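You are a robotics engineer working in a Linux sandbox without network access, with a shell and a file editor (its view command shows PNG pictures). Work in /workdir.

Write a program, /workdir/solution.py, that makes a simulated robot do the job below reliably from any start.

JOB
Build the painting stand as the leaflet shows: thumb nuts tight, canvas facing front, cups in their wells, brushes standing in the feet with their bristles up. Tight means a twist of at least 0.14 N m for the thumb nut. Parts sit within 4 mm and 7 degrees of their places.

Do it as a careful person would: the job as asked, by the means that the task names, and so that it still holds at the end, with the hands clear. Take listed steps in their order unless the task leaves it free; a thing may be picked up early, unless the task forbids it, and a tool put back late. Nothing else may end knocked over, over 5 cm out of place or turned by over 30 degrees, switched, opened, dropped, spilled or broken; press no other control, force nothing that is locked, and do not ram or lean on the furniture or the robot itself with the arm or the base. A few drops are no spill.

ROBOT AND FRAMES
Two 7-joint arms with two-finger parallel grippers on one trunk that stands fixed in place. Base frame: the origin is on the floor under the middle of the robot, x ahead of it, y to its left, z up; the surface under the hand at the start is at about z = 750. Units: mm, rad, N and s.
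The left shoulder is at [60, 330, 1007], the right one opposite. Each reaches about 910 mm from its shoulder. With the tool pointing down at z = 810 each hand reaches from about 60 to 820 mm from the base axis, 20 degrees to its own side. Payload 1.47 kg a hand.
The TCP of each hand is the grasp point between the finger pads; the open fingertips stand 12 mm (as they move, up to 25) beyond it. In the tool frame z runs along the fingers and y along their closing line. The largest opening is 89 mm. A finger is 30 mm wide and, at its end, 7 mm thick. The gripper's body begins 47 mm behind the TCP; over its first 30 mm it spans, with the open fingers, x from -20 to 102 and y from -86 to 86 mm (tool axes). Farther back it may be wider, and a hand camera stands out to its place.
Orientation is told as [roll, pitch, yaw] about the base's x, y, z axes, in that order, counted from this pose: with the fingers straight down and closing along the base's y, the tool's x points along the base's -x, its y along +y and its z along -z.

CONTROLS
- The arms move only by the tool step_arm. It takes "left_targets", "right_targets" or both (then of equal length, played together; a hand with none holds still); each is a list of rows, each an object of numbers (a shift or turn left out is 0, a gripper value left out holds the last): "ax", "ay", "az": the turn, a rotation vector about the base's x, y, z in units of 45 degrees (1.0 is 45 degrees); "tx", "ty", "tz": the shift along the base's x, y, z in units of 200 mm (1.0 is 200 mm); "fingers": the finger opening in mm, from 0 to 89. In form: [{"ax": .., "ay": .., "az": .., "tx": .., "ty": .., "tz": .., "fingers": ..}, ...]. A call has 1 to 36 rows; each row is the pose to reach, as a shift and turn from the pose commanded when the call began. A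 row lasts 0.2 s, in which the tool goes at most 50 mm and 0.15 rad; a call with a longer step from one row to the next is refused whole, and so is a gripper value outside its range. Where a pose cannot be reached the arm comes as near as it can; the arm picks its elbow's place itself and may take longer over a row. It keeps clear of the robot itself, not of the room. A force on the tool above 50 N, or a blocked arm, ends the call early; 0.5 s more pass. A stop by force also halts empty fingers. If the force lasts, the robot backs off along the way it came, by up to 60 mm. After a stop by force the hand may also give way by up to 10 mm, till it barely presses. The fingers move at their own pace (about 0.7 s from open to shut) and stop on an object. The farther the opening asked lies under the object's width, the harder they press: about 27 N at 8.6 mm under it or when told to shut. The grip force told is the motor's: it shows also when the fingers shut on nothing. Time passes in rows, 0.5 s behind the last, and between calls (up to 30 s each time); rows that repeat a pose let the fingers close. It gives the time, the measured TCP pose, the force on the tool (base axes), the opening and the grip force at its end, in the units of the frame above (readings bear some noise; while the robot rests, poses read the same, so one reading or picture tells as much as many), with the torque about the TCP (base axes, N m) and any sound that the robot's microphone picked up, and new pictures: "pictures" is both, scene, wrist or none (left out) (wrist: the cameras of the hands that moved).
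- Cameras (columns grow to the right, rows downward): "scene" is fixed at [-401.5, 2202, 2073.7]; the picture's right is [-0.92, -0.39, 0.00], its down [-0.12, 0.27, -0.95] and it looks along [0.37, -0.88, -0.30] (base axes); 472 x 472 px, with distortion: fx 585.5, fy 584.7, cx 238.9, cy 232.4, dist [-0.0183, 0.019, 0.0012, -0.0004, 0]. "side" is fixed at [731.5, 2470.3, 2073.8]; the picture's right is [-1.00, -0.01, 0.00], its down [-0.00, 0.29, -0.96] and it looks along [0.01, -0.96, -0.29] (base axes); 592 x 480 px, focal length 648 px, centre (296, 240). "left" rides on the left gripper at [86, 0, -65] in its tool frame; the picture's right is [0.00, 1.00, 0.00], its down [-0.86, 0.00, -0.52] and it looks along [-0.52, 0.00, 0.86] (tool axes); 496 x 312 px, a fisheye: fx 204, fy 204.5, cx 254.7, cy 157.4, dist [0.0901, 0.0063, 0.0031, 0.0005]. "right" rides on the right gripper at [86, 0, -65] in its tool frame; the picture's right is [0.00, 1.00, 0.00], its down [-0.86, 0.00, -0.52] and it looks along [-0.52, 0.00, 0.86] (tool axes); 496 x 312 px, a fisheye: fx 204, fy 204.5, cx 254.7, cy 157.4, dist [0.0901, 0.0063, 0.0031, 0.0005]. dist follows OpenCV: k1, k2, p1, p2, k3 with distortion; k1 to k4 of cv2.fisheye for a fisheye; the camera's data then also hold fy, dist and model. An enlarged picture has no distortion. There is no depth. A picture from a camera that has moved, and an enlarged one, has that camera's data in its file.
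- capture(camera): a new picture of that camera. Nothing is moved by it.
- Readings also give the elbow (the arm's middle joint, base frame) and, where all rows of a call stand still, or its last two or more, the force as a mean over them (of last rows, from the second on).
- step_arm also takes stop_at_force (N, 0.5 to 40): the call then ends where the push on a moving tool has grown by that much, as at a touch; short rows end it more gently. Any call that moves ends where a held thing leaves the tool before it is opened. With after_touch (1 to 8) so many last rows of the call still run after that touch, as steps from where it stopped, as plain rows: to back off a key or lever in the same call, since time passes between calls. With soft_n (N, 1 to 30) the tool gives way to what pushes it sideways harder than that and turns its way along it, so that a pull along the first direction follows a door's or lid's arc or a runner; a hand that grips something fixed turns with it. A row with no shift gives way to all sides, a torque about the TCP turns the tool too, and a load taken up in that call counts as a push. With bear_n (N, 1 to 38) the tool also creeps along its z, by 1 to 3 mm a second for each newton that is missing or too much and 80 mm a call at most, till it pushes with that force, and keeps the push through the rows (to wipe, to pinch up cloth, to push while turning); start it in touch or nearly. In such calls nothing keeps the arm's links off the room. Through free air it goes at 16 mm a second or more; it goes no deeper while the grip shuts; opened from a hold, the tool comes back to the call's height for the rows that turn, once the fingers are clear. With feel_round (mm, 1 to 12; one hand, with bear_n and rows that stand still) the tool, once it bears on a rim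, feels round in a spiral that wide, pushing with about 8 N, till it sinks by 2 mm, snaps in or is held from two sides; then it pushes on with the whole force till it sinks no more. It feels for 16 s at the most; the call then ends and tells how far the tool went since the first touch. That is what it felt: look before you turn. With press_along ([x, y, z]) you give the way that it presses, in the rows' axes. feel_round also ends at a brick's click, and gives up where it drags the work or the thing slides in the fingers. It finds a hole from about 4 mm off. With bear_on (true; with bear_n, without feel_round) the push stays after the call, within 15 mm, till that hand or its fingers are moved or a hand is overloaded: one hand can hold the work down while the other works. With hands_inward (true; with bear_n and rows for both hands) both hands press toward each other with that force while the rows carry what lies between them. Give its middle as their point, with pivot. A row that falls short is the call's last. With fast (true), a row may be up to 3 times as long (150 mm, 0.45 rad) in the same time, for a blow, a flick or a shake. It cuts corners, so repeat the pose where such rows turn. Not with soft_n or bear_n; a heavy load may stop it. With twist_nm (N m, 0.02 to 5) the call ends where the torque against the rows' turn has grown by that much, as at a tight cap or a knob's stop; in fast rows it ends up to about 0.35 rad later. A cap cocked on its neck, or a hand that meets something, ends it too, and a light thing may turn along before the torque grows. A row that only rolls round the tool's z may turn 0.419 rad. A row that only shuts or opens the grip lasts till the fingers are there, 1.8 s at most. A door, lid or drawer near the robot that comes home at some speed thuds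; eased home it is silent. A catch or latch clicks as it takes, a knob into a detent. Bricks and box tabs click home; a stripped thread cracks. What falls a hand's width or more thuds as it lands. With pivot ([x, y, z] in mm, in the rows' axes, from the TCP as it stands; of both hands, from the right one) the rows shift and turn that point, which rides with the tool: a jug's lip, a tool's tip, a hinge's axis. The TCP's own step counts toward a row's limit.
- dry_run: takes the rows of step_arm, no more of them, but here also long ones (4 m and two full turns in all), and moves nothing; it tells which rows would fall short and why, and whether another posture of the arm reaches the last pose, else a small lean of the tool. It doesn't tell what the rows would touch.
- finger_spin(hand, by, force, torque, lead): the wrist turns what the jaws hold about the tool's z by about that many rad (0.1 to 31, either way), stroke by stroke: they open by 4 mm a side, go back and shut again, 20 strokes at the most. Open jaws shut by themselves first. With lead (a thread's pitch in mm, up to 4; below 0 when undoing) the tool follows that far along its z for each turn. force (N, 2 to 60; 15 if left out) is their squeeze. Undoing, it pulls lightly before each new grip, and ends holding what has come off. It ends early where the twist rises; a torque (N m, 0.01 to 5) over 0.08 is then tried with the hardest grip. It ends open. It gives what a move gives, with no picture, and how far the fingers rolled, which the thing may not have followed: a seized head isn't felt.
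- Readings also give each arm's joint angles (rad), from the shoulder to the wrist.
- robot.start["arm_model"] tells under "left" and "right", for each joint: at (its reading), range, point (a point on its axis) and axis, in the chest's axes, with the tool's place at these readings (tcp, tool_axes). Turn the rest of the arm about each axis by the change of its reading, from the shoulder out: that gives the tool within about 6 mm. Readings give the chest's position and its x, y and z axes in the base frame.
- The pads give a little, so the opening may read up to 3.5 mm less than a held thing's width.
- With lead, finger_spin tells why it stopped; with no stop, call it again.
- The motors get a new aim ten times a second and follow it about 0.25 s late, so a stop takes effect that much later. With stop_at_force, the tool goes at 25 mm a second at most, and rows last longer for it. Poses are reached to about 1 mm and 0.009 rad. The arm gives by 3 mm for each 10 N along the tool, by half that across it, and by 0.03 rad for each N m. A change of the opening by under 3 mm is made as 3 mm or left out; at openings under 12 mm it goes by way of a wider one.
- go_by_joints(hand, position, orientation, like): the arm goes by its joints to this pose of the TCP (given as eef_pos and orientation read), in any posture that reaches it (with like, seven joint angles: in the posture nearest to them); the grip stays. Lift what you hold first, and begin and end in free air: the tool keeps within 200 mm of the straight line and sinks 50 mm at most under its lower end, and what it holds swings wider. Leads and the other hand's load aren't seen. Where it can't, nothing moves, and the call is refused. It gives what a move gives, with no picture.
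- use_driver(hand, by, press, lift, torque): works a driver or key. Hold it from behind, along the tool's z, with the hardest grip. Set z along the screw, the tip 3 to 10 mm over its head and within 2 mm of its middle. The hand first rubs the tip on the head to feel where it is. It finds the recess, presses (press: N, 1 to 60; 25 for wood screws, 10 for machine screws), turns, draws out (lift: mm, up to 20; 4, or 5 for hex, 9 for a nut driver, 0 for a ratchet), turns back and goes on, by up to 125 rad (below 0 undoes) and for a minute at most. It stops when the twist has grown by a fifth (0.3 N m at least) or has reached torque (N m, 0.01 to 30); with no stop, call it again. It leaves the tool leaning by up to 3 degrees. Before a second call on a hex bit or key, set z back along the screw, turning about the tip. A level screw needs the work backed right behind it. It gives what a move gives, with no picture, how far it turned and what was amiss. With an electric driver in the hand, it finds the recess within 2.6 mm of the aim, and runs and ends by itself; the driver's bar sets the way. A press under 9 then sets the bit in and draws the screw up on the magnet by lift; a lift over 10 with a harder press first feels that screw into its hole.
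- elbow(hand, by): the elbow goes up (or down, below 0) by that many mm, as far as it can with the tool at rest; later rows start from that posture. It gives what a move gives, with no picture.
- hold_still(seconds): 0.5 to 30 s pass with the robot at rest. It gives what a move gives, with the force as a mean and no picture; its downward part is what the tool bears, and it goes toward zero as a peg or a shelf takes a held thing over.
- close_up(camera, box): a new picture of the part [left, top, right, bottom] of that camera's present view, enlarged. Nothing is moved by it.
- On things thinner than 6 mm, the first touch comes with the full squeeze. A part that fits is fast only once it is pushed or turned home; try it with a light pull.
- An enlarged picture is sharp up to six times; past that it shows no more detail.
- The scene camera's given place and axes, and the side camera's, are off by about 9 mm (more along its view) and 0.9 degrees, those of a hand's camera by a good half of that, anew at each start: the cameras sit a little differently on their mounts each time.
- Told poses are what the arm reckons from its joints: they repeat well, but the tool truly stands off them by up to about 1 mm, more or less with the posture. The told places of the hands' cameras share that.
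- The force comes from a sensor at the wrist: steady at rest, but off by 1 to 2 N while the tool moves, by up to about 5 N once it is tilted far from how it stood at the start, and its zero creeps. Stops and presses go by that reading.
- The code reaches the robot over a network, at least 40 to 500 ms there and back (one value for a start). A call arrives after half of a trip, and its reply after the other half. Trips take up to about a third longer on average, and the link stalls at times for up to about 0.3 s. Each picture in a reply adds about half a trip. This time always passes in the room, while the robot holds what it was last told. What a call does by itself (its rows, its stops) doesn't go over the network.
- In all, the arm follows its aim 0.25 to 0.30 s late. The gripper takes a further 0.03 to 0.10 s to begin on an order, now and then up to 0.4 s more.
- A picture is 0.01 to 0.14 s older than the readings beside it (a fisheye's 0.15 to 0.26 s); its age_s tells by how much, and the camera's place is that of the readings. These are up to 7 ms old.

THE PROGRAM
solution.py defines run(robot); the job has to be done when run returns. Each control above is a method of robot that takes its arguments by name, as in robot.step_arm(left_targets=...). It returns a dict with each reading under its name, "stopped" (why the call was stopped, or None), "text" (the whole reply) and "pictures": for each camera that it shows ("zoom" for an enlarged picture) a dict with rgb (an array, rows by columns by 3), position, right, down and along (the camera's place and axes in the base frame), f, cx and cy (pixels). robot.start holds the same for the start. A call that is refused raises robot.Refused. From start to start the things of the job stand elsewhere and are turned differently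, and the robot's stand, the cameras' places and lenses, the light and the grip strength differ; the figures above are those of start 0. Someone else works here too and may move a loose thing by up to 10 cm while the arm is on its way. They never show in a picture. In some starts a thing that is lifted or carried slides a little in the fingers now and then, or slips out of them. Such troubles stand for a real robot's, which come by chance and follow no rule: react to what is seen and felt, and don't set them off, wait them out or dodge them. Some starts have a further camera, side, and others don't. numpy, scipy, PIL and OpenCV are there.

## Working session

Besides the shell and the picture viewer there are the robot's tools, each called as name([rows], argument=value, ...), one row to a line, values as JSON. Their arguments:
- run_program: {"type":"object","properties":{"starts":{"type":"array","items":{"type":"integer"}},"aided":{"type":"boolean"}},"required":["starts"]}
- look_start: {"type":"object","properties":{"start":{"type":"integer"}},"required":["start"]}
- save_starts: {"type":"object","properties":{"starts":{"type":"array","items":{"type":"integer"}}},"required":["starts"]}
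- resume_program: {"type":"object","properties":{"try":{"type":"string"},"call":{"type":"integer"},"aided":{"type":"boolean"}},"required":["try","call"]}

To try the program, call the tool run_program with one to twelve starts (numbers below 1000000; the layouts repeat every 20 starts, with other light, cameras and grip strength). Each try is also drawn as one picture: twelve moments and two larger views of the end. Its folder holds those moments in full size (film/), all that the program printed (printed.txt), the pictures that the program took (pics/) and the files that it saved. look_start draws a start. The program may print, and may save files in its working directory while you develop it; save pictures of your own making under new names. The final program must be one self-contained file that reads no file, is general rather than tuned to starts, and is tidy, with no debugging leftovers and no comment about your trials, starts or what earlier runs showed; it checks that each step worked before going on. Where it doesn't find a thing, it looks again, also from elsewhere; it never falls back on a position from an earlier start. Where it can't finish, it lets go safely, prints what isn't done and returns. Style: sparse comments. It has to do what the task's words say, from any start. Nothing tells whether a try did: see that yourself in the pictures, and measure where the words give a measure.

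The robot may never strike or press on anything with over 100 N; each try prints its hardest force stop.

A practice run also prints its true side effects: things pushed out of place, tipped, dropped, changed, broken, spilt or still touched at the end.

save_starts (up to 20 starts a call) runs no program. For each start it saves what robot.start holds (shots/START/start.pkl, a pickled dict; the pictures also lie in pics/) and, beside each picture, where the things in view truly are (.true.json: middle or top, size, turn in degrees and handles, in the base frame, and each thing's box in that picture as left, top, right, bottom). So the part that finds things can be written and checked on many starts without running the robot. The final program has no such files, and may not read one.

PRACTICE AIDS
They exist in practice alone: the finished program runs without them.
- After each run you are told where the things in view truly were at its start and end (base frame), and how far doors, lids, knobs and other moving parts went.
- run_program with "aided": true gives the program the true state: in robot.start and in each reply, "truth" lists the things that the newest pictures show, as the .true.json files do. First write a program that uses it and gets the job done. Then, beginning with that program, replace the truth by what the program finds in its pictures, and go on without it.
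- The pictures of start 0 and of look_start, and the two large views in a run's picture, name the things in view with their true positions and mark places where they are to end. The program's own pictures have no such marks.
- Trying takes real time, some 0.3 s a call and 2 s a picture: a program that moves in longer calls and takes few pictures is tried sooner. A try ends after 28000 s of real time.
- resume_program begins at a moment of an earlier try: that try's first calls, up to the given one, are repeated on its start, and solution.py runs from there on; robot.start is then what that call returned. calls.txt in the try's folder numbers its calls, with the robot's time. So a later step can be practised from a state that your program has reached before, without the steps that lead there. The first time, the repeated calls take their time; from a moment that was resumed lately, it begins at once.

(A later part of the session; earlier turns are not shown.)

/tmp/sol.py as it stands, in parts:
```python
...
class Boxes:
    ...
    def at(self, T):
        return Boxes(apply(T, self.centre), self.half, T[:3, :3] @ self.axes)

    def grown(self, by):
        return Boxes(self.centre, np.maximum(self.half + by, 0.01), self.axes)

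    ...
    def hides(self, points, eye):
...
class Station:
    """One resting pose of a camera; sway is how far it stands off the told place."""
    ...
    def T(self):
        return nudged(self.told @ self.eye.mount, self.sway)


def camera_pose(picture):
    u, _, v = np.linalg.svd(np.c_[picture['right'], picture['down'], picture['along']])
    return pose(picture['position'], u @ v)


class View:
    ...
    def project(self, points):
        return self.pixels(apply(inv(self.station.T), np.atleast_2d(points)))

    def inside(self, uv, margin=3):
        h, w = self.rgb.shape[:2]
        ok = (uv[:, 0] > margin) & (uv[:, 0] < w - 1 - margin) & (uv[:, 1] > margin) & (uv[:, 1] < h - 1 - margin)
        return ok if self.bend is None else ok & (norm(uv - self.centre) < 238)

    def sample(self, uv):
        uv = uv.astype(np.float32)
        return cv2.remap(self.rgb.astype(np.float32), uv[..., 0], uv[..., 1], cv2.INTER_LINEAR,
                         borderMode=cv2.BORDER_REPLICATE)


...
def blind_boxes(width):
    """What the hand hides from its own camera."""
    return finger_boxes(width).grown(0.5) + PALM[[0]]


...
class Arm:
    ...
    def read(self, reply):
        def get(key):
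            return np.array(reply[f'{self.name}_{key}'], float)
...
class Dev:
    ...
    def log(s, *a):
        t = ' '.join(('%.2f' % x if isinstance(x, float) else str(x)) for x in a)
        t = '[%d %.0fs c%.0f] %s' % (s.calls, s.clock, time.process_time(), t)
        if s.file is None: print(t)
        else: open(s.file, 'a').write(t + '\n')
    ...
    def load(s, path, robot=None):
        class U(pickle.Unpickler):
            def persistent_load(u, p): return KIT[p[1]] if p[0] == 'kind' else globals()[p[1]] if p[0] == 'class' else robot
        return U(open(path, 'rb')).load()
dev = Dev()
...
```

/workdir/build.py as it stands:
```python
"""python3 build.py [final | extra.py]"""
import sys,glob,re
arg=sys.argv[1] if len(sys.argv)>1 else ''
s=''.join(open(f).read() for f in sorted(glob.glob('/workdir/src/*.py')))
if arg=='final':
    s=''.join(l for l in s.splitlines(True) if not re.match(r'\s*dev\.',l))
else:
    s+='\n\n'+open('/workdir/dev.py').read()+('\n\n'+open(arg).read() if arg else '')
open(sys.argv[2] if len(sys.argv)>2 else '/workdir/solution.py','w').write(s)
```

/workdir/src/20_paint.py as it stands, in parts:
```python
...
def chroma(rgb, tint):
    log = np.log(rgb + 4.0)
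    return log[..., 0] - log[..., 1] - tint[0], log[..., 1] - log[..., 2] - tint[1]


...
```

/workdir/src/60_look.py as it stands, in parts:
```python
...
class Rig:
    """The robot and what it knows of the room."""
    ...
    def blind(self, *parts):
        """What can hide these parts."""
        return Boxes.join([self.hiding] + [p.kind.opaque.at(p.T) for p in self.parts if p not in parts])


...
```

View /workdir/v/a.png

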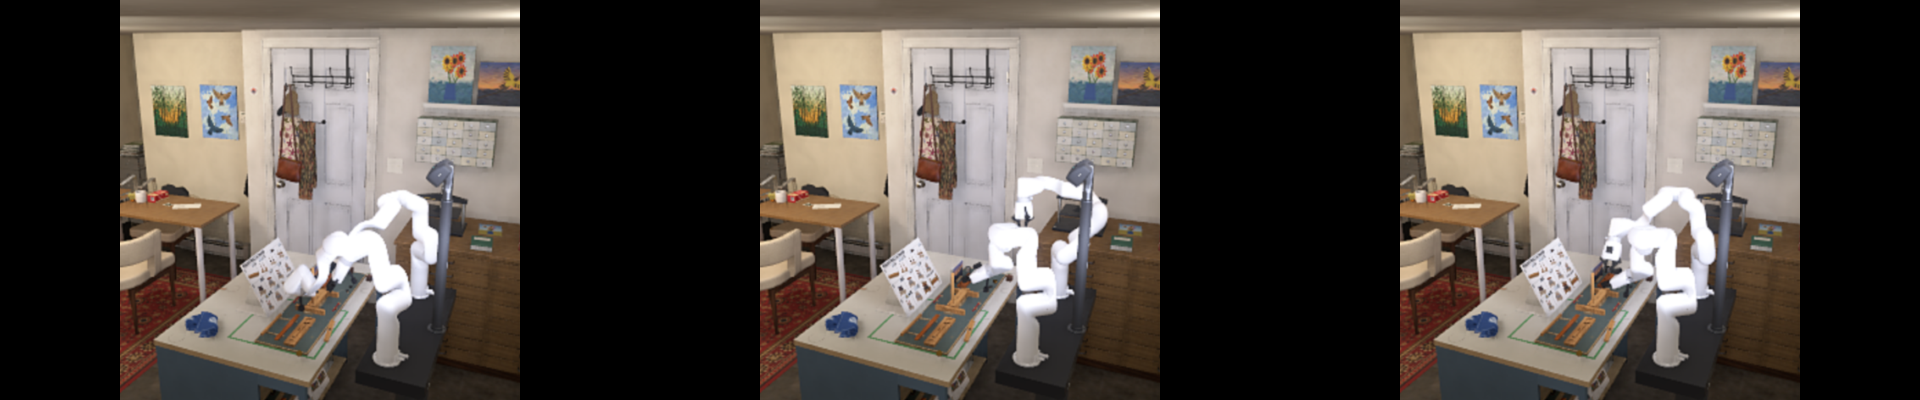

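```bash
cd /workdir
cat > off.py <<'E'
import os,sys,types,json,glob
os.environ['OMP_NUM_THREADS']=os.environ['OPENBLAS_NUM_THREADS']='1'
os.system('python3 /workdir/build.py "" /tmp/sol%d.py'%os.getpid());exec(compile(open('/tmp/sol%d.py'%os.getpid()).read(),'/tmp/sol%d.py'%os.getpid(),'exec'))
dev.file=None
K=(1,1,1,1e3,1e3,1e3)
NAMES={'canvas clamp':'clamp','canvas ledge':'ledge','cross foot':'foot','head rail':'rail','height block':'block','middle mast':'mast','oil dipper cup':'cup','short detail brush':'brush','small landscape canvas':'canvas','thick washer':'washer','upright post':'post'}
def truth(i):
    seen={}
    for f in glob.glob(f'/workdir/shots/{i%20}/pics/*.true.json'):
        for t in json.load(open(f))['things']: seen[(NAMES.get(t['name'],t['name']),tuple(t['centre']))]=t
    out=[(n,np.array(c,float)) for n,c in seen]
    b=[c for n,c in out if n=='ledge'][0]+(33,-295,-7)
    return out+[('beam',b),('brush',b+(-111,0,10))]
def offline(i): return Rig(types.SimpleNamespace(start=pickle.load(open(f'/workdir/shots/{i}/start.pkl','rb'))))
E
cat > /tmp/t2.py <<'E'
exec(open('/workdir/off.py').read())
from collections import defaultdict
D=defaultdict(list)
for i in range(20):
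    rig=offline(i);T=truth(i);b=dict(T)['beam']
    for arm in rig.arms:
        v=View(arm.lens,Station(arm.eye,camera_pose(arm.lens),blind_boxes(89).at(arm.T)))
        def col(P):
            P=np.array(P,float);uv=v.project(P);ok=v.inside(uv)&~v.station.blind.grown(2).hides(P,v.station.T[:3,3])
            if ok.sum()<1: return None
            c=np.median(v.sample(uv[ok][None])[0],0);return np.r_[chroma(c,(0,0)),np.log(c[1]+4),c[0]]
        ref=col([b+(x,y,32) for x in(-12,12) for y in(-40,-30,30,40)])
        if ref is None: continue
        D['beam abs'].append(ref)
        S={'mat':[b+(x,y,0) for x in(-70,70) for y in(-60,0,60)],'table':[b+(-170,y,-12) for y in(-150,-100,-50,50)],'rim':[b+(-123,y,0) for y in(-150,-100,-50,50)],'jig':[b+(-28,y,10) for y in(-30,0,30)]}
        for n,c in T:
            o={'clamp':(-5,30,7),'ledge':(16,30,7),'foot':(0,0,12),'block':(0,0,4),'mast':(0,0,4),'post':(0,0,6),'brush':(0,20,2),'washer':(-6,0,2),'cup':(-12,0,0)}.get(n)
            if o: S.setdefault(n,[]).append(c+o)
        S['nut']=[b+(-108-8,-300,15)]
        for n,P in S.items():
            c=col(P)
            if c is not None: D[n].append(np.r_[(c-ref)[:3],c[3]])
for n,a in D.items(): a=np.array(a);print(n,len(a),np.percentile(a,5,0),np.median(a,0),np.percentile(a,95,0))
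E
python3 /tmp/t2.py
```

```text
beam abs 40 [  0.22   0.35   4.74 149.25] [  0.29   0.42   4.94 182.5 ] [  0.35   0.51   5.1  216.86]
mat 40 [-0.42 -0.46 -0.51 61.46] [-0.39 -0.4  -0.47 74.62] [-0.36 -0.34 -0.41 91.27]
table 39 [ -0.29  -0.46   0.02 139.45] [ -0.26  -0.4    0.27 176.77] [ -0.07  -0.06   0.33 218.28]
rim 39 [-0.41 -0.45 -0.47 65.74] [-0.37 -0.38 -0.4  83.21] [ -0.2   -0.28  -0.   144.85]
jig 39 [-0.18 -0.29 -0.53 79.93] [ -0.1   -0.16  -0.4  109.75] [  0.04   0.01  -0.25 151.15]
post 37 [-0.13 -0.21 -0.54 96.41] [ -0.02  -0.08  -0.18 142.71] [  0.02  -0.03  -0.04 181.29]
ledge 35 [ -0.04  -0.11  -0.26 124.14] [  0.04  -0.02  -0.16 155.04] [  0.06   0.03  -0.03 193.34]
clamp 39 [-0.1  -0.17 -0.69 92.43] [  0.31   0.19  -0.61 132.78] [  0.36   0.31  -0.5  156.87]
cup 40 [-0.4  -0.47 -1.04 44.06] [-0.33 -0.41 -0.71 59.62] [-0.24 -0.31 -0.45 84.62]
mast 36 [ 0.06 -0.16 -0.67 93.56] [  0.19  -0.04  -0.55 127.12] [  0.26   0.07  -0.38 166.63]
foot 40 [ -0.12  -0.35  -0.23 117.72] [  0.02   0.01  -0.08 166.03] [  0.05   0.07   0.01 206.9 ]
block 36 [-0.01 -0.3  -2.55 18.95] [ 0.07 -0.17 -0.98 71.02] [ 0.34  0.08 -0.68 95.41]
brush 40 [-0.15 -0.44 -0.89 88.21] [  0.18  -0.35  -0.68 112.5 ] [  0.5   -0.25  -0.24 158.19]
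washer 39 [-0.42 -0.49 -1.19 35.27] [-0.3  -0.42 -0.84 56.99] [-0.17 -0.28 -0.39 85.97]
nut 38 [-0.41 -0.44 -1.19 58.79] [-0.06  0.18 -0.55 80.25] [  0.09   1.    -0.28 130.18]
```

```bash
cd /workdir && ls && wc -l src/*.py
```

```text
build.py
dev.py
dims.py
e0.py
e1.py
e2.py
e3.py
e4.py
explib.py
mont.py
off.py
pics
rect.py
runs
shots
solution.py
src
start0
tl.py
v
  152 src/00_head.py
  105 src/10_shape.py
  110 src/15_kinds.py
   20 src/20_paint.py
  201 src/30_fit.py
  140 src/40_kin.py
  109 src/45_arm.py
  345 src/50_plan.py
   91 src/60_look.py
   64 src/70_act.py
 1337 total
```

```bash
cd /workdir && cat src/00_head.py src/10_shape.py src/15_kinds.py
```

```text
"""Builds the painting stand of the leaflet with two arms and their hand cameras.

Lengths are in mm, angles in rad, forces in N. A pose is a 4 x 4 matrix in the base frame.
"""
import functools
import itertools

import cv2
import numpy as np
from scipy.sparse.csgraph import dijkstra
from scipy.spatial.transform import Rotation

HANDS = ('left', 'right')
X, Y, Z = np.eye(3)
DEG = np.pi / 180


# ---------------------------------------------------------------- geometry

def turn(vector):
    return cv2.Rodrigues(np.asarray(vector, float))[0]


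def turn_of(R):
    return Rotation.from_matrix(R[:3, :3]).as_rotvec()


def pose(p=(0, 0, 0), R=None):
    T = np.eye(4)
    T[:3, 3] = p
    if R is not None:
        T[:3, :3] = R
    return T


def spin(vector):
    return pose(R=turn(vector))


def inv(T):
    return pose(-T[:3, :3].T @ T[:3, 3], T[:3, :3].T)


def apply(T, points):
    return np.asarray(points, float) @ T[:3, :3].T + T[:3, 3]


def nudged(T, twist):
    """T shifted and turned about its own origin, both in base axes."""
    return pose(T[:3, 3] + twist[:3], turn(twist[3:]) @ T[:3, :3])


def twist_between(A, B):
    return np.r_[B[:3, 3] - A[:3, 3], turn_of(B[:3, :3] @ A[:3, :3].T)]


def norm(v):
    return np.linalg.norm(v, axis=-1)


def unit(v):
    v = np.asarray(v, float)
    return v / (norm(v)[..., None] + 1e-12)


def cross(a, b):
    return a[..., [1, 2, 0]] * b[..., [2, 0, 1]] - a[..., [2, 0, 1]] * b[..., [1, 2, 0]]


def angle(a, b):
    return np.arccos(np.clip(np.sum(unit(a) * unit(b), axis=-1), -1, 1))


CORNERS = np.array(list(itertools.product((-1., 1.), repeat=3)))


class Boxes:
    """A set of oriented boxes."""

    def __init__(self, centre=(), half=(), axes=None):
        self.centre = np.asarray(centre, float).reshape(-1, 3)
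        self.half = np.asarray(half, float).reshape(-1, 3)
        self.axes = np.tile(np.eye(3), (len(self.half), 1, 1)) if axes is None else np.asarray(axes)

    @staticmethod
    def spans(*spans):
        s = np.array(spans, float).reshape(-1, 3, 2)
        return Boxes(s.mean(2), np.abs(s[..., 1] - s[..., 0]) / 2)

    @staticmethod
    def join(sets):
        sets = [Boxes()] + list(sets)
        return Boxes(*(np.concatenate([getattr(s, k) for s in sets]) for k in ('centre', 'half', 'axes')))

    def __len__(self):
        return len(self.half)

    def __add__(self, other):
        return Boxes.join([self, other])

    def __getitem__(self, which):
        return Boxes(self.centre[which], self.half[which], self.axes[which].reshape(-1, 3, 3))

    def at(self, T):
        return Boxes(apply(T, self.centre), self.half, T[:3, :3] @ self.axes)

    def grown(self, by):
        return Boxes(self.centre, np.maximum(self.half + by, 0.01), self.axes)

    def corners(self):
        return (self.centre[:, None] + (CORNERS * self.half[:, None]) @ self.axes.transpose(0, 2, 1)).reshape(-1, 3)

    def distance(self, points):
        """From each point to each box."""
        local = (np.asarray(points)[None] - self.centre[:, None]) @ self.axes
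        return norm(np.maximum(np.abs(local) - self.half[:, None], 0)).T

    def hides(self, points, eye):
        if not len(self) or not len(points):
            return np.zeros(len(points), bool)
        start = (points[None] - self.centre[:, None]) @ self.axes
        ray = (eye - points)[None] @ self.axes
        ray[np.abs(ray) < 1e-9] = 1e-9
        a, b = (-self.half[:, None] - start) / ray, (self.half[:, None] - start) / ray
        enter, leave = np.minimum(a, b).max(2), np.maximum(a, b).min(2)
        return ((leave > np.maximum(enter, 0)) & (enter < 1)).any(0)

    def gaps(self, other, limit=40.0):
        """Per box, a lower bound of its distance to the other set; below 0 where they overlap."""
        out = np.full(len(self), limit)
        if not len(self) or not len(other):
            return out
        i, j = np.nonzero(other.distance(self.centre) - norm(self.half)[:, None] < limit)
        if not len(i):
            return out
        A, a, b = self.axes[i].transpose(0, 2, 1), self.half[i], other.half[j]
        R = A @ other.axes[j]
        t = np.einsum('nij,nj->ni', A, other.centre[j] - self.centre[i])
        M = np.abs(R)
        gap = np.maximum((np.abs(t) - a - np.einsum('nij,nj->ni', M, b)).max(1),
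                         (np.abs(np.einsum('ni,nij->nj', t, R)) - b - np.einsum('ni,nij->nj', a, M)).max(1))
        p, q = [1, 2, 0], [2, 0, 1]
        across = (np.abs(t[:, q, None] * R[:, p] - t[:, p, None] * R[:, q])
                  - a[:, p, None] * M[:, q] - a[:, q, None] * M[:, p]
                  - b[:, None, p] * M[:, :, q] - b[:, None, q] * M[:, :, p])
        length = np.sqrt(np.maximum(1 - R ** 2, 1e-12))
        gap = np.maximum(gap, np.where(length > 0.05, across / length, -1e9).max((1, 2)))
        np.minimum.at(out, i, gap)
        return out

    def gap(self, other, limit=40.0):
        return self.gaps(other, limit).min(initial=limit)


# ---------------------------------------------------------------- shapes

BEVEL = 0.5


class Shape:
    """What a part fills (boxes) and shows (edges), in its own frame."""

    def __init__(self, paint, step=2.5):
        self.paint, self.step = paint, step
        self.solid = Boxes()
        self.opaque = Boxes()
        self.rows = []
        self.tubes = []

    def fill(self, *spans):
        self.solid += Boxes.spans(*spans)
        self.opaque += Boxes.spans(*spans).grown(-0.15)
        return self

    def edge(self, a, b, n1, n2, depth, hole=False, count=None):
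        a, b = np.array(a, float), np.array(b, float)
        length = norm(b - a)
        count = count or int(np.clip(round(length / self.step), 5, 48))
        margin = min(1.0, 0.2 * length) / length
        weight = 1.5 if hole else np.sqrt(length / count / self.step)
        for t in np.linspace(margin, 1 - margin, count):
            self.rows.append(np.r_[a + t * (b - a), (b - a) / length, n1, n2, depth, hole, weight])

    def prism(self, outline, axis, low, high, sides=True):
        """Edges of a counter-clockwise outline drawn out along an axis."""
        u, v, w = np.roll(np.eye(3), -axis - 1, 0)
        points = [a * u + b * v for a, b in outline]
        for before, a, b in zip(points[-1:] + points, points, points[1:] + points[:1]):
            normal, previous = unit(cross(b - a, w)), unit(cross(a - before, w))
            for level, cap in ((low, -w), (high, w)):
                self.edge(a + level * w, b + level * w, cap, normal, high - low)
            if sides and cross(previous, normal) @ w > 0:
                self.edge(a + low * w, a + high * w, previous, normal, min(norm(b - a), norm(a - before)))
        return self

    def slab(self, x, y, z):
        self.prism([(x[0], y[0]), (x[1], y[0]), (x[1], y[1]), (x[0], y[1])], 2, *z)
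        return self.fill((x, y, z))

    def slot(self, x, y, size, *levels):
        """Rims of a rectangular hole; a level is (z, the side that the face looks to)."""
        a, b = size[0] / 2, size[1] / 2
        for z, side in levels:
            for s in (-1, 1):
                self.edge((x + s * a, y - b, z), (x + s * a, y + b, z), side * Z, -s * X, 99, True)
                self.edge((x - a, y + s * b, z), (x + a, y + s * b, z), side * Z, -s * Y, 99, True)
        return self

    def ring(self, x, y, radius, *levels, hole=True, depth=99, count=20):
        for z, side in levels:
            for t in np.arange(count) * 2 * np.pi / count:
                out = np.array([np.cos(t), np.sin(t), 0])
                self.rows.append(np.r_[np.array([x, y, z]) + radius * out, cross(Z, out), side * Z,
                                       -out if hole else out, depth, hole, 1.5 if hole else 1.0])
        return self

    def tube(self, low, high, radius, top=None, painted=True):
        self.tubes.append((low, high, radius, radius if top is None else top, painted))
        return self

    def done(self):
        self.table = np.array(self.rows).reshape(-1, 15)
        corners = self.solid.corners()
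        self.low, self.high = corners.min(0), corners.max(0)
        return self

    def seen_from(self, eye, focal):
        """Edge points facing the eye: places, tangents, outward sides, weights, and
        kinds (0 outline, 1 crease, 2 rim of a hole, 3 outline of another colour)."""
        t = self.table
        way = eye - t[:, :3]
        far = norm(way)
        f1, f2 = (way * t[:, 6:9]).sum(1) / far, (way * t[:, 9:12]).sum(1) / far
        hole = t[:, 13] > 0
        crease = (np.minimum(f1, f2) > 0) & ~hole
        narrow = np.minimum(f1, f2) * t[:, 12] * focal / far < 5
        keep = np.where(hole, f1 > 0.15, (np.maximum(f1, f2) > 0) & ~(crease & narrow))
        kind = np.where(hole, 2, crease * 1)
        out = t[:, 6:9] + t[:, 9:12]
        graze = unit(cross(way, t[:, 3:6]))
        graze = np.where(crease[:, None], unit(out), graze * np.sign((graze * out).sum(1))[:, None])
        P = t[:, :3] + BEVEL * (graze - out) * ~hole[:, None]
        parts = [(P[keep], t[keep, 3:6], out[keep], t[keep, 14], kind[keep])]
        reach = np.hypot(eye[0], eye[1])
        for low, high, r0, r1, painted in self.tubes:
            if reach > 1.5 * r0:
                s = np.linspace(0.08, 0.92, int(np.clip((high - low) / self.step * 1.5, 4, 30)))
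                for side in (-1, 1):
                    t = np.arctan2(eye[1], eye[0]) + side * np.arccos(r0 / reach)
                    out = np.array([np.cos(t), np.sin(t), 0])
                    a, b = r0 * out + low * Z, r1 * out + high * Z
                    ones = np.ones((len(s), 1))
                    parts.append((a + s[:, None] * (b - a), ones * unit(b - a), ones * out, ones[:, 0],
                                  np.full(len(s), 0 if painted else 3)))
        P, tangent, out, weight, kind = (np.concatenate(c) for c in zip(*parts))
        keep = ~self.opaque.hides(P + 0.4 * out, eye)
        return P[keep], tangent[keep], out[keep], weight[keep], kind[keep]


def rotations(axis, count, flip=None):
    turns = [spin(axis * 2 * np.pi * k / count) for k in range(count)]
    return turns + ([T @ spin(flip * np.pi) for T in turns] if flip is not None else [])


class Kind(Shape):
    """A part of the kit. Its frame lies as the stand's does once it is built in:
    x to the back, y to the left, z up."""

    def __init__(self, name, paint, grams, turns=(np.eye(4),), rests=(Z,), step=2.5):
        super().__init__(paint, step)
        self.name, self.weight, self.turns, self.rests = name, grams / 102, list(turns), rests
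        self.pinches, self.props = [], Boxes()
        self.round = len(self.turns) >= 12
        self.handle, self.upright = np.zeros(3), 0.0

    def fancy(self, grasps, middles):
        """What speaks against these grasps for building it in."""
        coaxial = (1 + grasps[..., 2, 2]) * 50 + norm(grasps[..., :2, 3])
        return norm(middles - self.handle) / 35 + self.upright * coaxial

    def pinch(self, axis, *faces):
        """The fingers may close along this axis on these spans."""
        self.pinches.append((axis, Boxes.spans(*faces)))
        return self

    def bar(self, x, y, z, *axes):
        for axis in axes:
            self.pinch(axis, (x, y, z))
        return self.slab(x, y, z)

    def disc(self, radius, low, high):
        for a in (0, 30 * DEG, 60 * DEG):
            self.solid += Boxes([(0, 0, (low + high) / 2)], [(radius, 0.27 * radius, (high - low) / 2)]).at(spin(a * Z))
            self.solid += Boxes([(0, 0, (low + high) / 2)], [(0.27 * radius, radius, (high - low) / 2)]).at(spin(a * Z))
        for a in (0, 45 * DEG):
            self.opaque += Boxes([(0, 0, (low + high) / 2)], [(0.7 * radius, 0.7 * radius, (high - low) / 2 - 0.1)]).at(spin(a * Z))
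        return self


POST_Y, FOOT_Y, WELL_Y, BRUSH_X, BEAM_TOP, SHOULDER, GROOVE = 66.0, 100.0, 102.0, -64.0, 32.0, 89.0, -1.0


def kit():
    both = (-1, 1)
    beam = Kind('beam', 'beech', 200)
    a, b = FOOT_Y - 9.3, FOOT_Y + 9.3
    beam.prism([(-120, 0), (120, 0), (120, 32), (b, 32), (b, 12), (a, 12), (a, 32), (-a, 32), (-a, 12), (-b, 12),
                (-b, 32), (-120, 32)], 0, -24, 24)
    beam.fill(*[((-24, 24), y, (0, 32)) for y in ((-a, a), (b, 120), (-120, -b))], ((-24, 24), (-120, 120), (0, 12)))
    beam.slot(0, 0, (8.5, 20.5), (32, 1))

    post = Kind('post', 'beech', 22, rotations(Z, 4), (X,)).bar((-6, 6), (-6, 6), (-111, SHOULDER), 0)
    post.tube(SHOULDER, 111, 3, painted=False).ring(0, 0, 3, (111, 1), hole=False, count=12)
    post.solid += Boxes.spans(((-3, 3), (-3, 3), (SHOULDER, 111)))
    post.opaque += Boxes.spans(((-2.1, 2.1), (-2.1, 2.1), (SHOULDER, 110.8)))

    foot = Kind('foot', 'beech', 42, rests=(Z, Y, -Y, -Z, X, -X))
    foot.prism([(-13, -80), (13, -80), (13, 80), (-13, 80), (-13, 24.4), (-0.7, 24.4), (-0.7, -24.4), (-13, -24.4)],
               1, -9, 9).ring(BRUSH_X, 0, 3.8, (13, 1))
    legs = [(x, (-9, 9), (-13, 13)) for x in ((-80, -24.4), (24.4, 80))]
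    bridge = ((-24.4, 24.4), (-9, 9), (-0.7, 13))
    foot.fill(bridge, *legs).pinch(1, bridge, *legs).pinch(2, legs[0]).pinch(2, legs[1])

    block = Kind('block', 'walnut', 18, rotations(Z, 4, X), (Z, X), 2.0).bar((-16, 16), (-16, 16), (-15, 15), 0, 2)
    block.slot(0, 0, (12.8, 12.8), (15, 1), (-15, -1))

    faces = ((7, 1), (-7, -1))
    ledge = Kind('ledge', 'beech', 100, rests=(Z, -Z, X, -X)).bar((-27.5, 27.5), (-124, 124), (-7, 7), 0, 2)
    ledge.pinch(0, ((-27.5, -20), (-50, 50), (GROOVE + 1, 7)))
    ledge.solid = Boxes.spans(((-27.5, 27.5), (-124, 124), (-7, GROOVE)), ((-27.5, -20), (-76, 76), (-7, 7)),
                              ((-3, 27.5), (-76, 76), (-7, 7)), *[((-27.5, 27.5), (s * 76, s * 124), (-7, 7)) for s in both])
    ledge.slot(5.5, 0, (9.1, 21.1), *faces).slot(-11.5, 0, (17, 152), (7, 1))
    clamp = Kind('clamp', 'cherry', 70, rotations(X, 2), (Z, X, -X)).bar((-24.5, 24.5), (-84, 84), (-7, 7), 0, 2)
    clamp.slot(12.5, 0, (9, 21), *faces)
    rail = Kind('rail', 'beech', 30, rotations(Z, 2, X), (Z, X)).bar((-12, 12), (-84, 84), (-6, 6), 0, 2)
    rail.slot(0, 0, (9, 21), (6, 1), (-6, -1))
    for side in both:
        beam.slot(0, side * POST_Y, (12.1, 12.1), (32, 1))
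        ledge.slot(5.5, side * POST_Y, (12.6, 12.6), *faces).ring(-0.5, side * WELL_Y, 15.4, (7, 1), count=32)
        clamp.slot(12.5, side * POST_Y, (12.6, 12.6), *faces)
        rail.ring(0, side * POST_Y, 3.6, (6, 1), (-6, -1))

    canvas = Kind('canvas', None, 60, rests=(Z, X, -X, -Z, Y, -Y), step=4).bar((-8, 8), (-75, 75), (-50, 50), 0)
    mast = Kind('mast', 'cherry', 25, rotations(Z, 2, X), (X, Y)).bar((-4, 4), (-10, 10), (-120, 120), 0, 1)

    washer = Kind('washer', None, 8, rotations(Z, 24, X), step=1.5).disc(10, -2, 2)
    washer.ring(0, 0, 10, (2, 1), (-2, -1), hole=False, depth=4, count=32).ring(0, 0, 3.6, (2, 1), (-2, -1))
    washer.pinch(0, ((-10, 10), (-1, 1), (-2, 2)))

    nut = Kind('nut', 'brass', 45, rotations(Z, 12), (Z, -Z), 1.5).disc(13, -2, 7.5).disc(8, -7.5, -2)
    nut.prism([(13.5 * np.cos(t), 13.5 * np.sin(t)) for t in (np.arange(12) + 0.5) * 30 * DEG], 2, -2, 7.5, False)
    nut.ring(0, 0, 3.2, (7.5, 1), (-7.5, -1)).ring(0, 0, 8, (-7.5, -1), hole=False, depth=5)
    nut.pinch(0, ((-13, 13), (-3, 3), (-2, 7.5)))

    cup = Kind('cup', None, 10, rotations(Z, 24), (Z, -Z, X), 2.0).disc(15, -14, 14).tube(-14, 14, 15)
    cup.ring(0, 0, 15, (-14, -1), hole=False, count=32).ring(0, 0, 14.7, (14, 1), count=48)
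    cup.pinch(0, ((-15, 15), (-1, 1), (-14, 14)))

    brush = Kind('brush', 'red', 6, rotations(Z, 24), (X,)).fill(((-3.6, 3.6), (-3.6, 3.6), (-65, 65)))
    brush.opaque = Boxes.spans(((-2.4, 2.4), (-2.4, 2.4), (-64, 48)))
    brush.tube(-63, 26, 3.6).tube(26, 48, 3.5, 2.8, False).ring(0, 0, 3.2, (-65, -1), hole=False, count=10)
    brush.pinch(0, ((-3.6, 3.6), (-1, 1), (-65, 26)))
    post.handle, brush.handle, nut.upright = -45 * Z, -15 * Z, 10.0
    return {k.name: k.done() for k in (beam, post, foot, block, ledge, canvas, clamp, rail, mast, washer, nut, cup, brush)}


KIT = kit()
```

```bash
cd /workdir && cat src/20_paint.py src/30_fit.py
```

```text
# Colours as log(R/G), log(G/B) under white light, and their spreads.
PAINTS = {'beech': (0.30, 0.45, 0.09, 0.16), 'cherry': (0.58, 0.52, 0.13, 0.2), 'walnut': (0.38, 0.2, 0.14, 0.13),
          'brass': (0.25, 1.0, 0.14, 0.4), 'red': (1.3, -0.1, 0.5, 0.3)}


def chroma(rgb, tint):
    log = np.log(rgb + 4.0)
    return log[..., 0] - log[..., 1] - tint[0], log[..., 1] - log[..., 2] - tint[1]


def likeness(rgb, paint, tint):
    if paint not in PAINTS:
        return np.full(rgb.shape[:-1], 0.7, np.float32)
    u, v = chroma(rgb, tint)
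    u0, v0, du, dv = PAINTS[paint]
    burnt = np.clip((rgb[..., 0] - 235) / 15, 0, 1)
    u, v = np.maximum(u, burnt * u0), np.where(burnt > 0, np.maximum(v, np.minimum(v0, 0.5 * burnt * v0 + 2 * v)), v)
    return 1 / (1 + (((u - u0) / du) ** 2 + ((v - v0) / dv) ** 2) ** 2 / 4)


# ---------------------------------------------------------------- pictures and fitting

class Eye:
    """A hand camera: how it sits on its mount and how it tints."""

    def __init__(self):
        self.mount = np.eye(4)
        self.tint = np.zeros(2)


class Station:
    """One resting pose of a camera; sway is how far it stands off the told place."""

    def __init__(self, eye, told, blind):
        self.eye, self.told, self.blind = eye, told, blind
        self.sway, self.firm = np.zeros(6), False

    @property
    def T(self):
        return nudged(self.told @ self.eye.mount, self.sway)


def camera_pose(picture):
    u, _, v = np.linalg.svd(np.c_[picture['right'], picture['down'], picture['along']])
    return pose(picture['position'], u @ v)


class View:
    def __init__(self, picture, station):
        self.station = station
        self.rgb = picture['rgb']
        self.f = np.array([picture['f'], picture.get('fy', picture['f'])])
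        self.centre = np.array([picture['cx'], picture['cy']]) - 0.5
        self.bend = picture['dist'] if picture.get('model') == 'fisheye' else None

    def pixels(self, local):
        if self.bend is None:
            return self.centre + self.f * local[:, :2] / np.maximum(local[:, 2:], 1e-3)
        r = norm(local[:, :2]) + 1e-9
        t = np.arctan2(r, local[:, 2])
        t = t * np.polyval(np.r_[self.bend[::-1], 1], t * t)
        return self.centre + self.f * local[:, :2] * (t / r)[:, None]

    def project(self, points):
        return self.pixels(apply(inv(self.station.T), np.atleast_2d(points)))

    def inside(self, uv, margin=3):
        h, w = self.rgb.shape[:2]
        ok = (uv[:, 0] > margin) & (uv[:, 0] < w - 1 - margin) & (uv[:, 1] > margin) & (uv[:, 1] < h - 1 - margin)
        return ok if self.bend is None else ok & (norm(uv - self.centre) < 238)

    def sample(self, uv):
        uv = uv.astype(np.float32)
        return cv2.remap(self.rgb.astype(np.float32), uv[..., 0], uv[..., 1], cv2.INTER_LINEAR,
                         borderMode=cv2.BORDER_REPLICATE)


class Body:
    """A shape at a pose, tied to a prior: sigma holds mm along and rad about the given axes."""

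    def __init__(self, shape, T, sigma=(20, 20, 20, 0.5, 0.5, 0.5), axes=None):
        self.shape, self.T, self.prior = shape, T.copy(), T.copy()
        frame = np.kron(np.eye(2), np.eye(3) if axes is None else axes)
        self.info = frame @ np.diag(1 / np.square(np.array(sigma, float))) @ frame.T
        self.score = self.count = self.rims = 0.0
        self.cov = np.linalg.inv(self.info)

    def spread(self, point=(0, 0, 0)):
        """Covariance of the place of one of its points."""
        J = np.c_[np.eye(3), cross(np.eye(3), (self.T[:3, :3] @ np.asarray(point, float))[None]).T]
        return J @ self.cov @ J.T


class Trace:
    """The edges of one body in one view, and the steps in the picture that lie near them."""

    def __init__(self, body, view, blind, reach):
        self.body, self.view = body, view
        eye = view.station.T[:3, 3]
        P, tangent, out, weight, kind = body.shape.seen_from(apply(inv(body.T), eye), view.f[0])
        world, R = apply(body.T, P), body.T[:3, :3]
        uv = view.project(world)
        along = (view.project(world + 0.1 * tangent @ R.T) - uv) * 10
        scale = view.f[0] / norm(world - eye)
        keep = view.inside(uv, 4) & (norm(along) > 0.2 * scale)
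        keep[keep] = ~blind.hides(world[keep] + 0.3 * out[keep] @ R.T, eye)
        self.P, self.weight, self.kind = P[keep], weight[keep], kind[keep]
        if not keep.any():
            return
        self.uv, along, self.scale = uv[keep], unit(along[keep]), scale[keep]
        self.normal = along[:, ::-1] * (1, -1)
        outward = view.project(world[keep] + 0.1 * out[keep] @ R.T) - self.uv
        self.normal[(outward * self.normal).sum(1) < 0] *= -1
        self.find_steps(along, int(np.clip(reach * np.median(self.scale), 3, 45)) + 4)

    def find_steps(self, along, reach):
        s = np.arange(-reach, reach + 1.0)
        line = self.uv[:, None] + s[None, :, None] * self.normal[:, None]
        wide = np.clip(0.3 * np.median(self.scale), 0.7, 2.0)
        strip = self.view.sample(np.concatenate([line + k * wide * along[:, None] for k in (-1, 0, 1)]))
        strip = cv2.GaussianBlur(strip.reshape(3, *line.shape[:2], 3).mean(0), (5, 1), 0.8)
        step = np.zeros_like(strip)
        step[:, 1:-1] = strip[:, 2:] - strip[:, :-2]
        grey = step.mean(2, keepdims=True)
        power = np.sqrt(grey[..., 0] ** 2 + 2 * ((step - grey) ** 2).sum(2)) / (strip.mean(2) + 50)
        own = likeness(strip, self.body.shape.paint, self.view.station.eye.tint)
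        inner, outer = np.roll(own, 3, 1), np.roll(own, -3, 1)
        kind = self.kind[:, None]
        suits = np.where(kind == 0, (0.1 + 0.9 * inner) * (1 - 0.6 * outer),
                         np.where(kind == 1, 0.1 + 0.5 * np.minimum(inner, outer),
                                  np.where(kind == 2, 0.1 + 0.9 * inner, 0.7)))
        a, b, c = np.roll(power, 1, 1), power, np.roll(power, -1, 1)
        merit = np.where((b > a) & (b >= c), b * b / (b * b + 0.06 ** 2) * suits, 0)
        merit[:, :3] = merit[:, -3:] = 0
        best = np.argsort(-merit, 1)[:, :4]
        self.merit = np.take_along_axis(merit, best, 1)
        self.offset = np.take_along_axis(s + 0.5 * (a - c) / np.minimum(a - 2 * b + c, -1e-9), best, 1)
        self.offset[self.merit == 0] = 1e3

    def misses(self):
        """How far each step lies from the edge as it now projects, and that edge's gradient."""
        C = self.view.station.T
        world = apply(self.body.T, self.P)
        local = apply(inv(C), world)
        at = (self.view.pixels(local) * self.normal).sum(1)
        slope = np.stack([(self.view.pixels(local + 0.01 * e) * self.normal).sum(1) - at for e in (X, Y, Z)], 1)
        miss = self.offset - (at - (self.uv * self.normal).sum(1))[:, None]
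        return miss, 100 * slope @ C[:3, :3].T, world


def fit(bodies, views, blind=Boxes(), reach=4.0, sway=None, mounts=False):
    """Moves the bodies (and, if asked, the cameras) till their edges lie on those in the views."""
    stations = list({id(v.station): v.station for v in views}.values())
    free = list(bodies) + (stations if sway else []) + (list({s.eye: 0 for s in stations}) if mounts else [])
    slot = {id(item): slice(6 * i, 6 * i + 6) for i, item in enumerate(free)}
    stages = [reach]
    while stages[-1] > 0.6:
        stages.append(stages[-1] / 2.5)
    for stage in stages + [0.0]:
        traces = []
        for body in bodies:
            others = Boxes.join([blind] + [b.shape.opaque.at(b.T) for b in bodies if b is not body])
            traces += [Trace(body, v, others + v.station.blind, stage) for v in views]
        traces = [t for t in traces if len(t.P)]
        for share in (0.6, 0.4, 0.25):
            H, g = np.zeros((6 * len(free),) * 2), np.zeros(6 * len(free))
            for item in free:
                k = slot[id(item)]
                if isinstance(item, Body):
                    info, off = item.info, twist_between(item.prior, item.T)
                elif isinstance(item, Station):
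                    info, off = np.diag((1e4 if item.firm else 1) / np.square(np.repeat(sway, 3))), item.sway
                else:
                    info, off = np.diag(1 / np.square([6, 6, 6, 0.012, 0.012, 0.012])), twist_between(np.eye(4), item.mount)
                H[k, k] += info
                g[k] -= info @ off
            for t in traces:
                miss, slope, world = t.misses()
                sigma = np.maximum(share * stage * t.scale, 0.9)[:, None]
                odds = t.merit * np.exp(-0.5 * np.minimum((miss / sigma) ** 2, 60))
                total = odds.sum(1) + 1e-12
                wanted = (odds * miss).sum(1) / total
                weight = t.weight * total / (total + 0.12) / (1 + (sigma[:, 0] / 1.5) ** 2)
                C = t.view.station.T
                J = np.zeros((len(world), len(g)))
                J[:, slot[id(t.body)]] = np.c_[slope, cross(world - t.body.T[:3, 3], slope)]
                moved = -np.c_[slope, cross(world - C[:3, 3], slope)]
                if sway:
                    J[:, slot[id(t.view.station)]] = moved
                if mounts:
                    J[:, slot[id(t.view.station.eye)]] = moved @ np.kron(np.eye(2), t.view.station.told[:3, :3])
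                H += J.T @ (J * weight[:, None])
                g += J.T @ (weight * wanted)
            cov = np.linalg.inv(H)
            change = cov @ g
            for item in free:
                k = slot[id(item)]
                if isinstance(item, Body):
                    item.T, item.cov = nudged(item.T, change[k]), cov[k, k]
                elif isinstance(item, Station):
                    item.sway = item.sway + change[k]
                else:
                    item.mount = nudged(item.mount, change[k])
    for body in bodies:
        rate(body, [t for t in traces if t.body is body])
    return traces


def rate(body, traces):
    """score: the share of its outline and rims that the pictures bear out; rims: of the rims alone."""
    body.score = body.count = body.rims = 0.0
    if traces:
        met = np.concatenate([np.minimum(2.5 * (t.merit * (np.abs(t.misses()[0]) < np.maximum(1.3, 0.25 * t.scale)[:, None]))
                                         .max(1), 1) for t in traces])
        kind, weight = np.concatenate([t.kind for t in traces]), np.concatenate([t.weight for t in traces])
        weight = weight * np.where(kind == 1, 0.25, 1)
        body.count = weight.sum()
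        body.score = (met * weight).sum() / (body.count + 3)
        body.rims = met[kind == 2].mean() if (kind == 2).sum() > 5 else body.score
```

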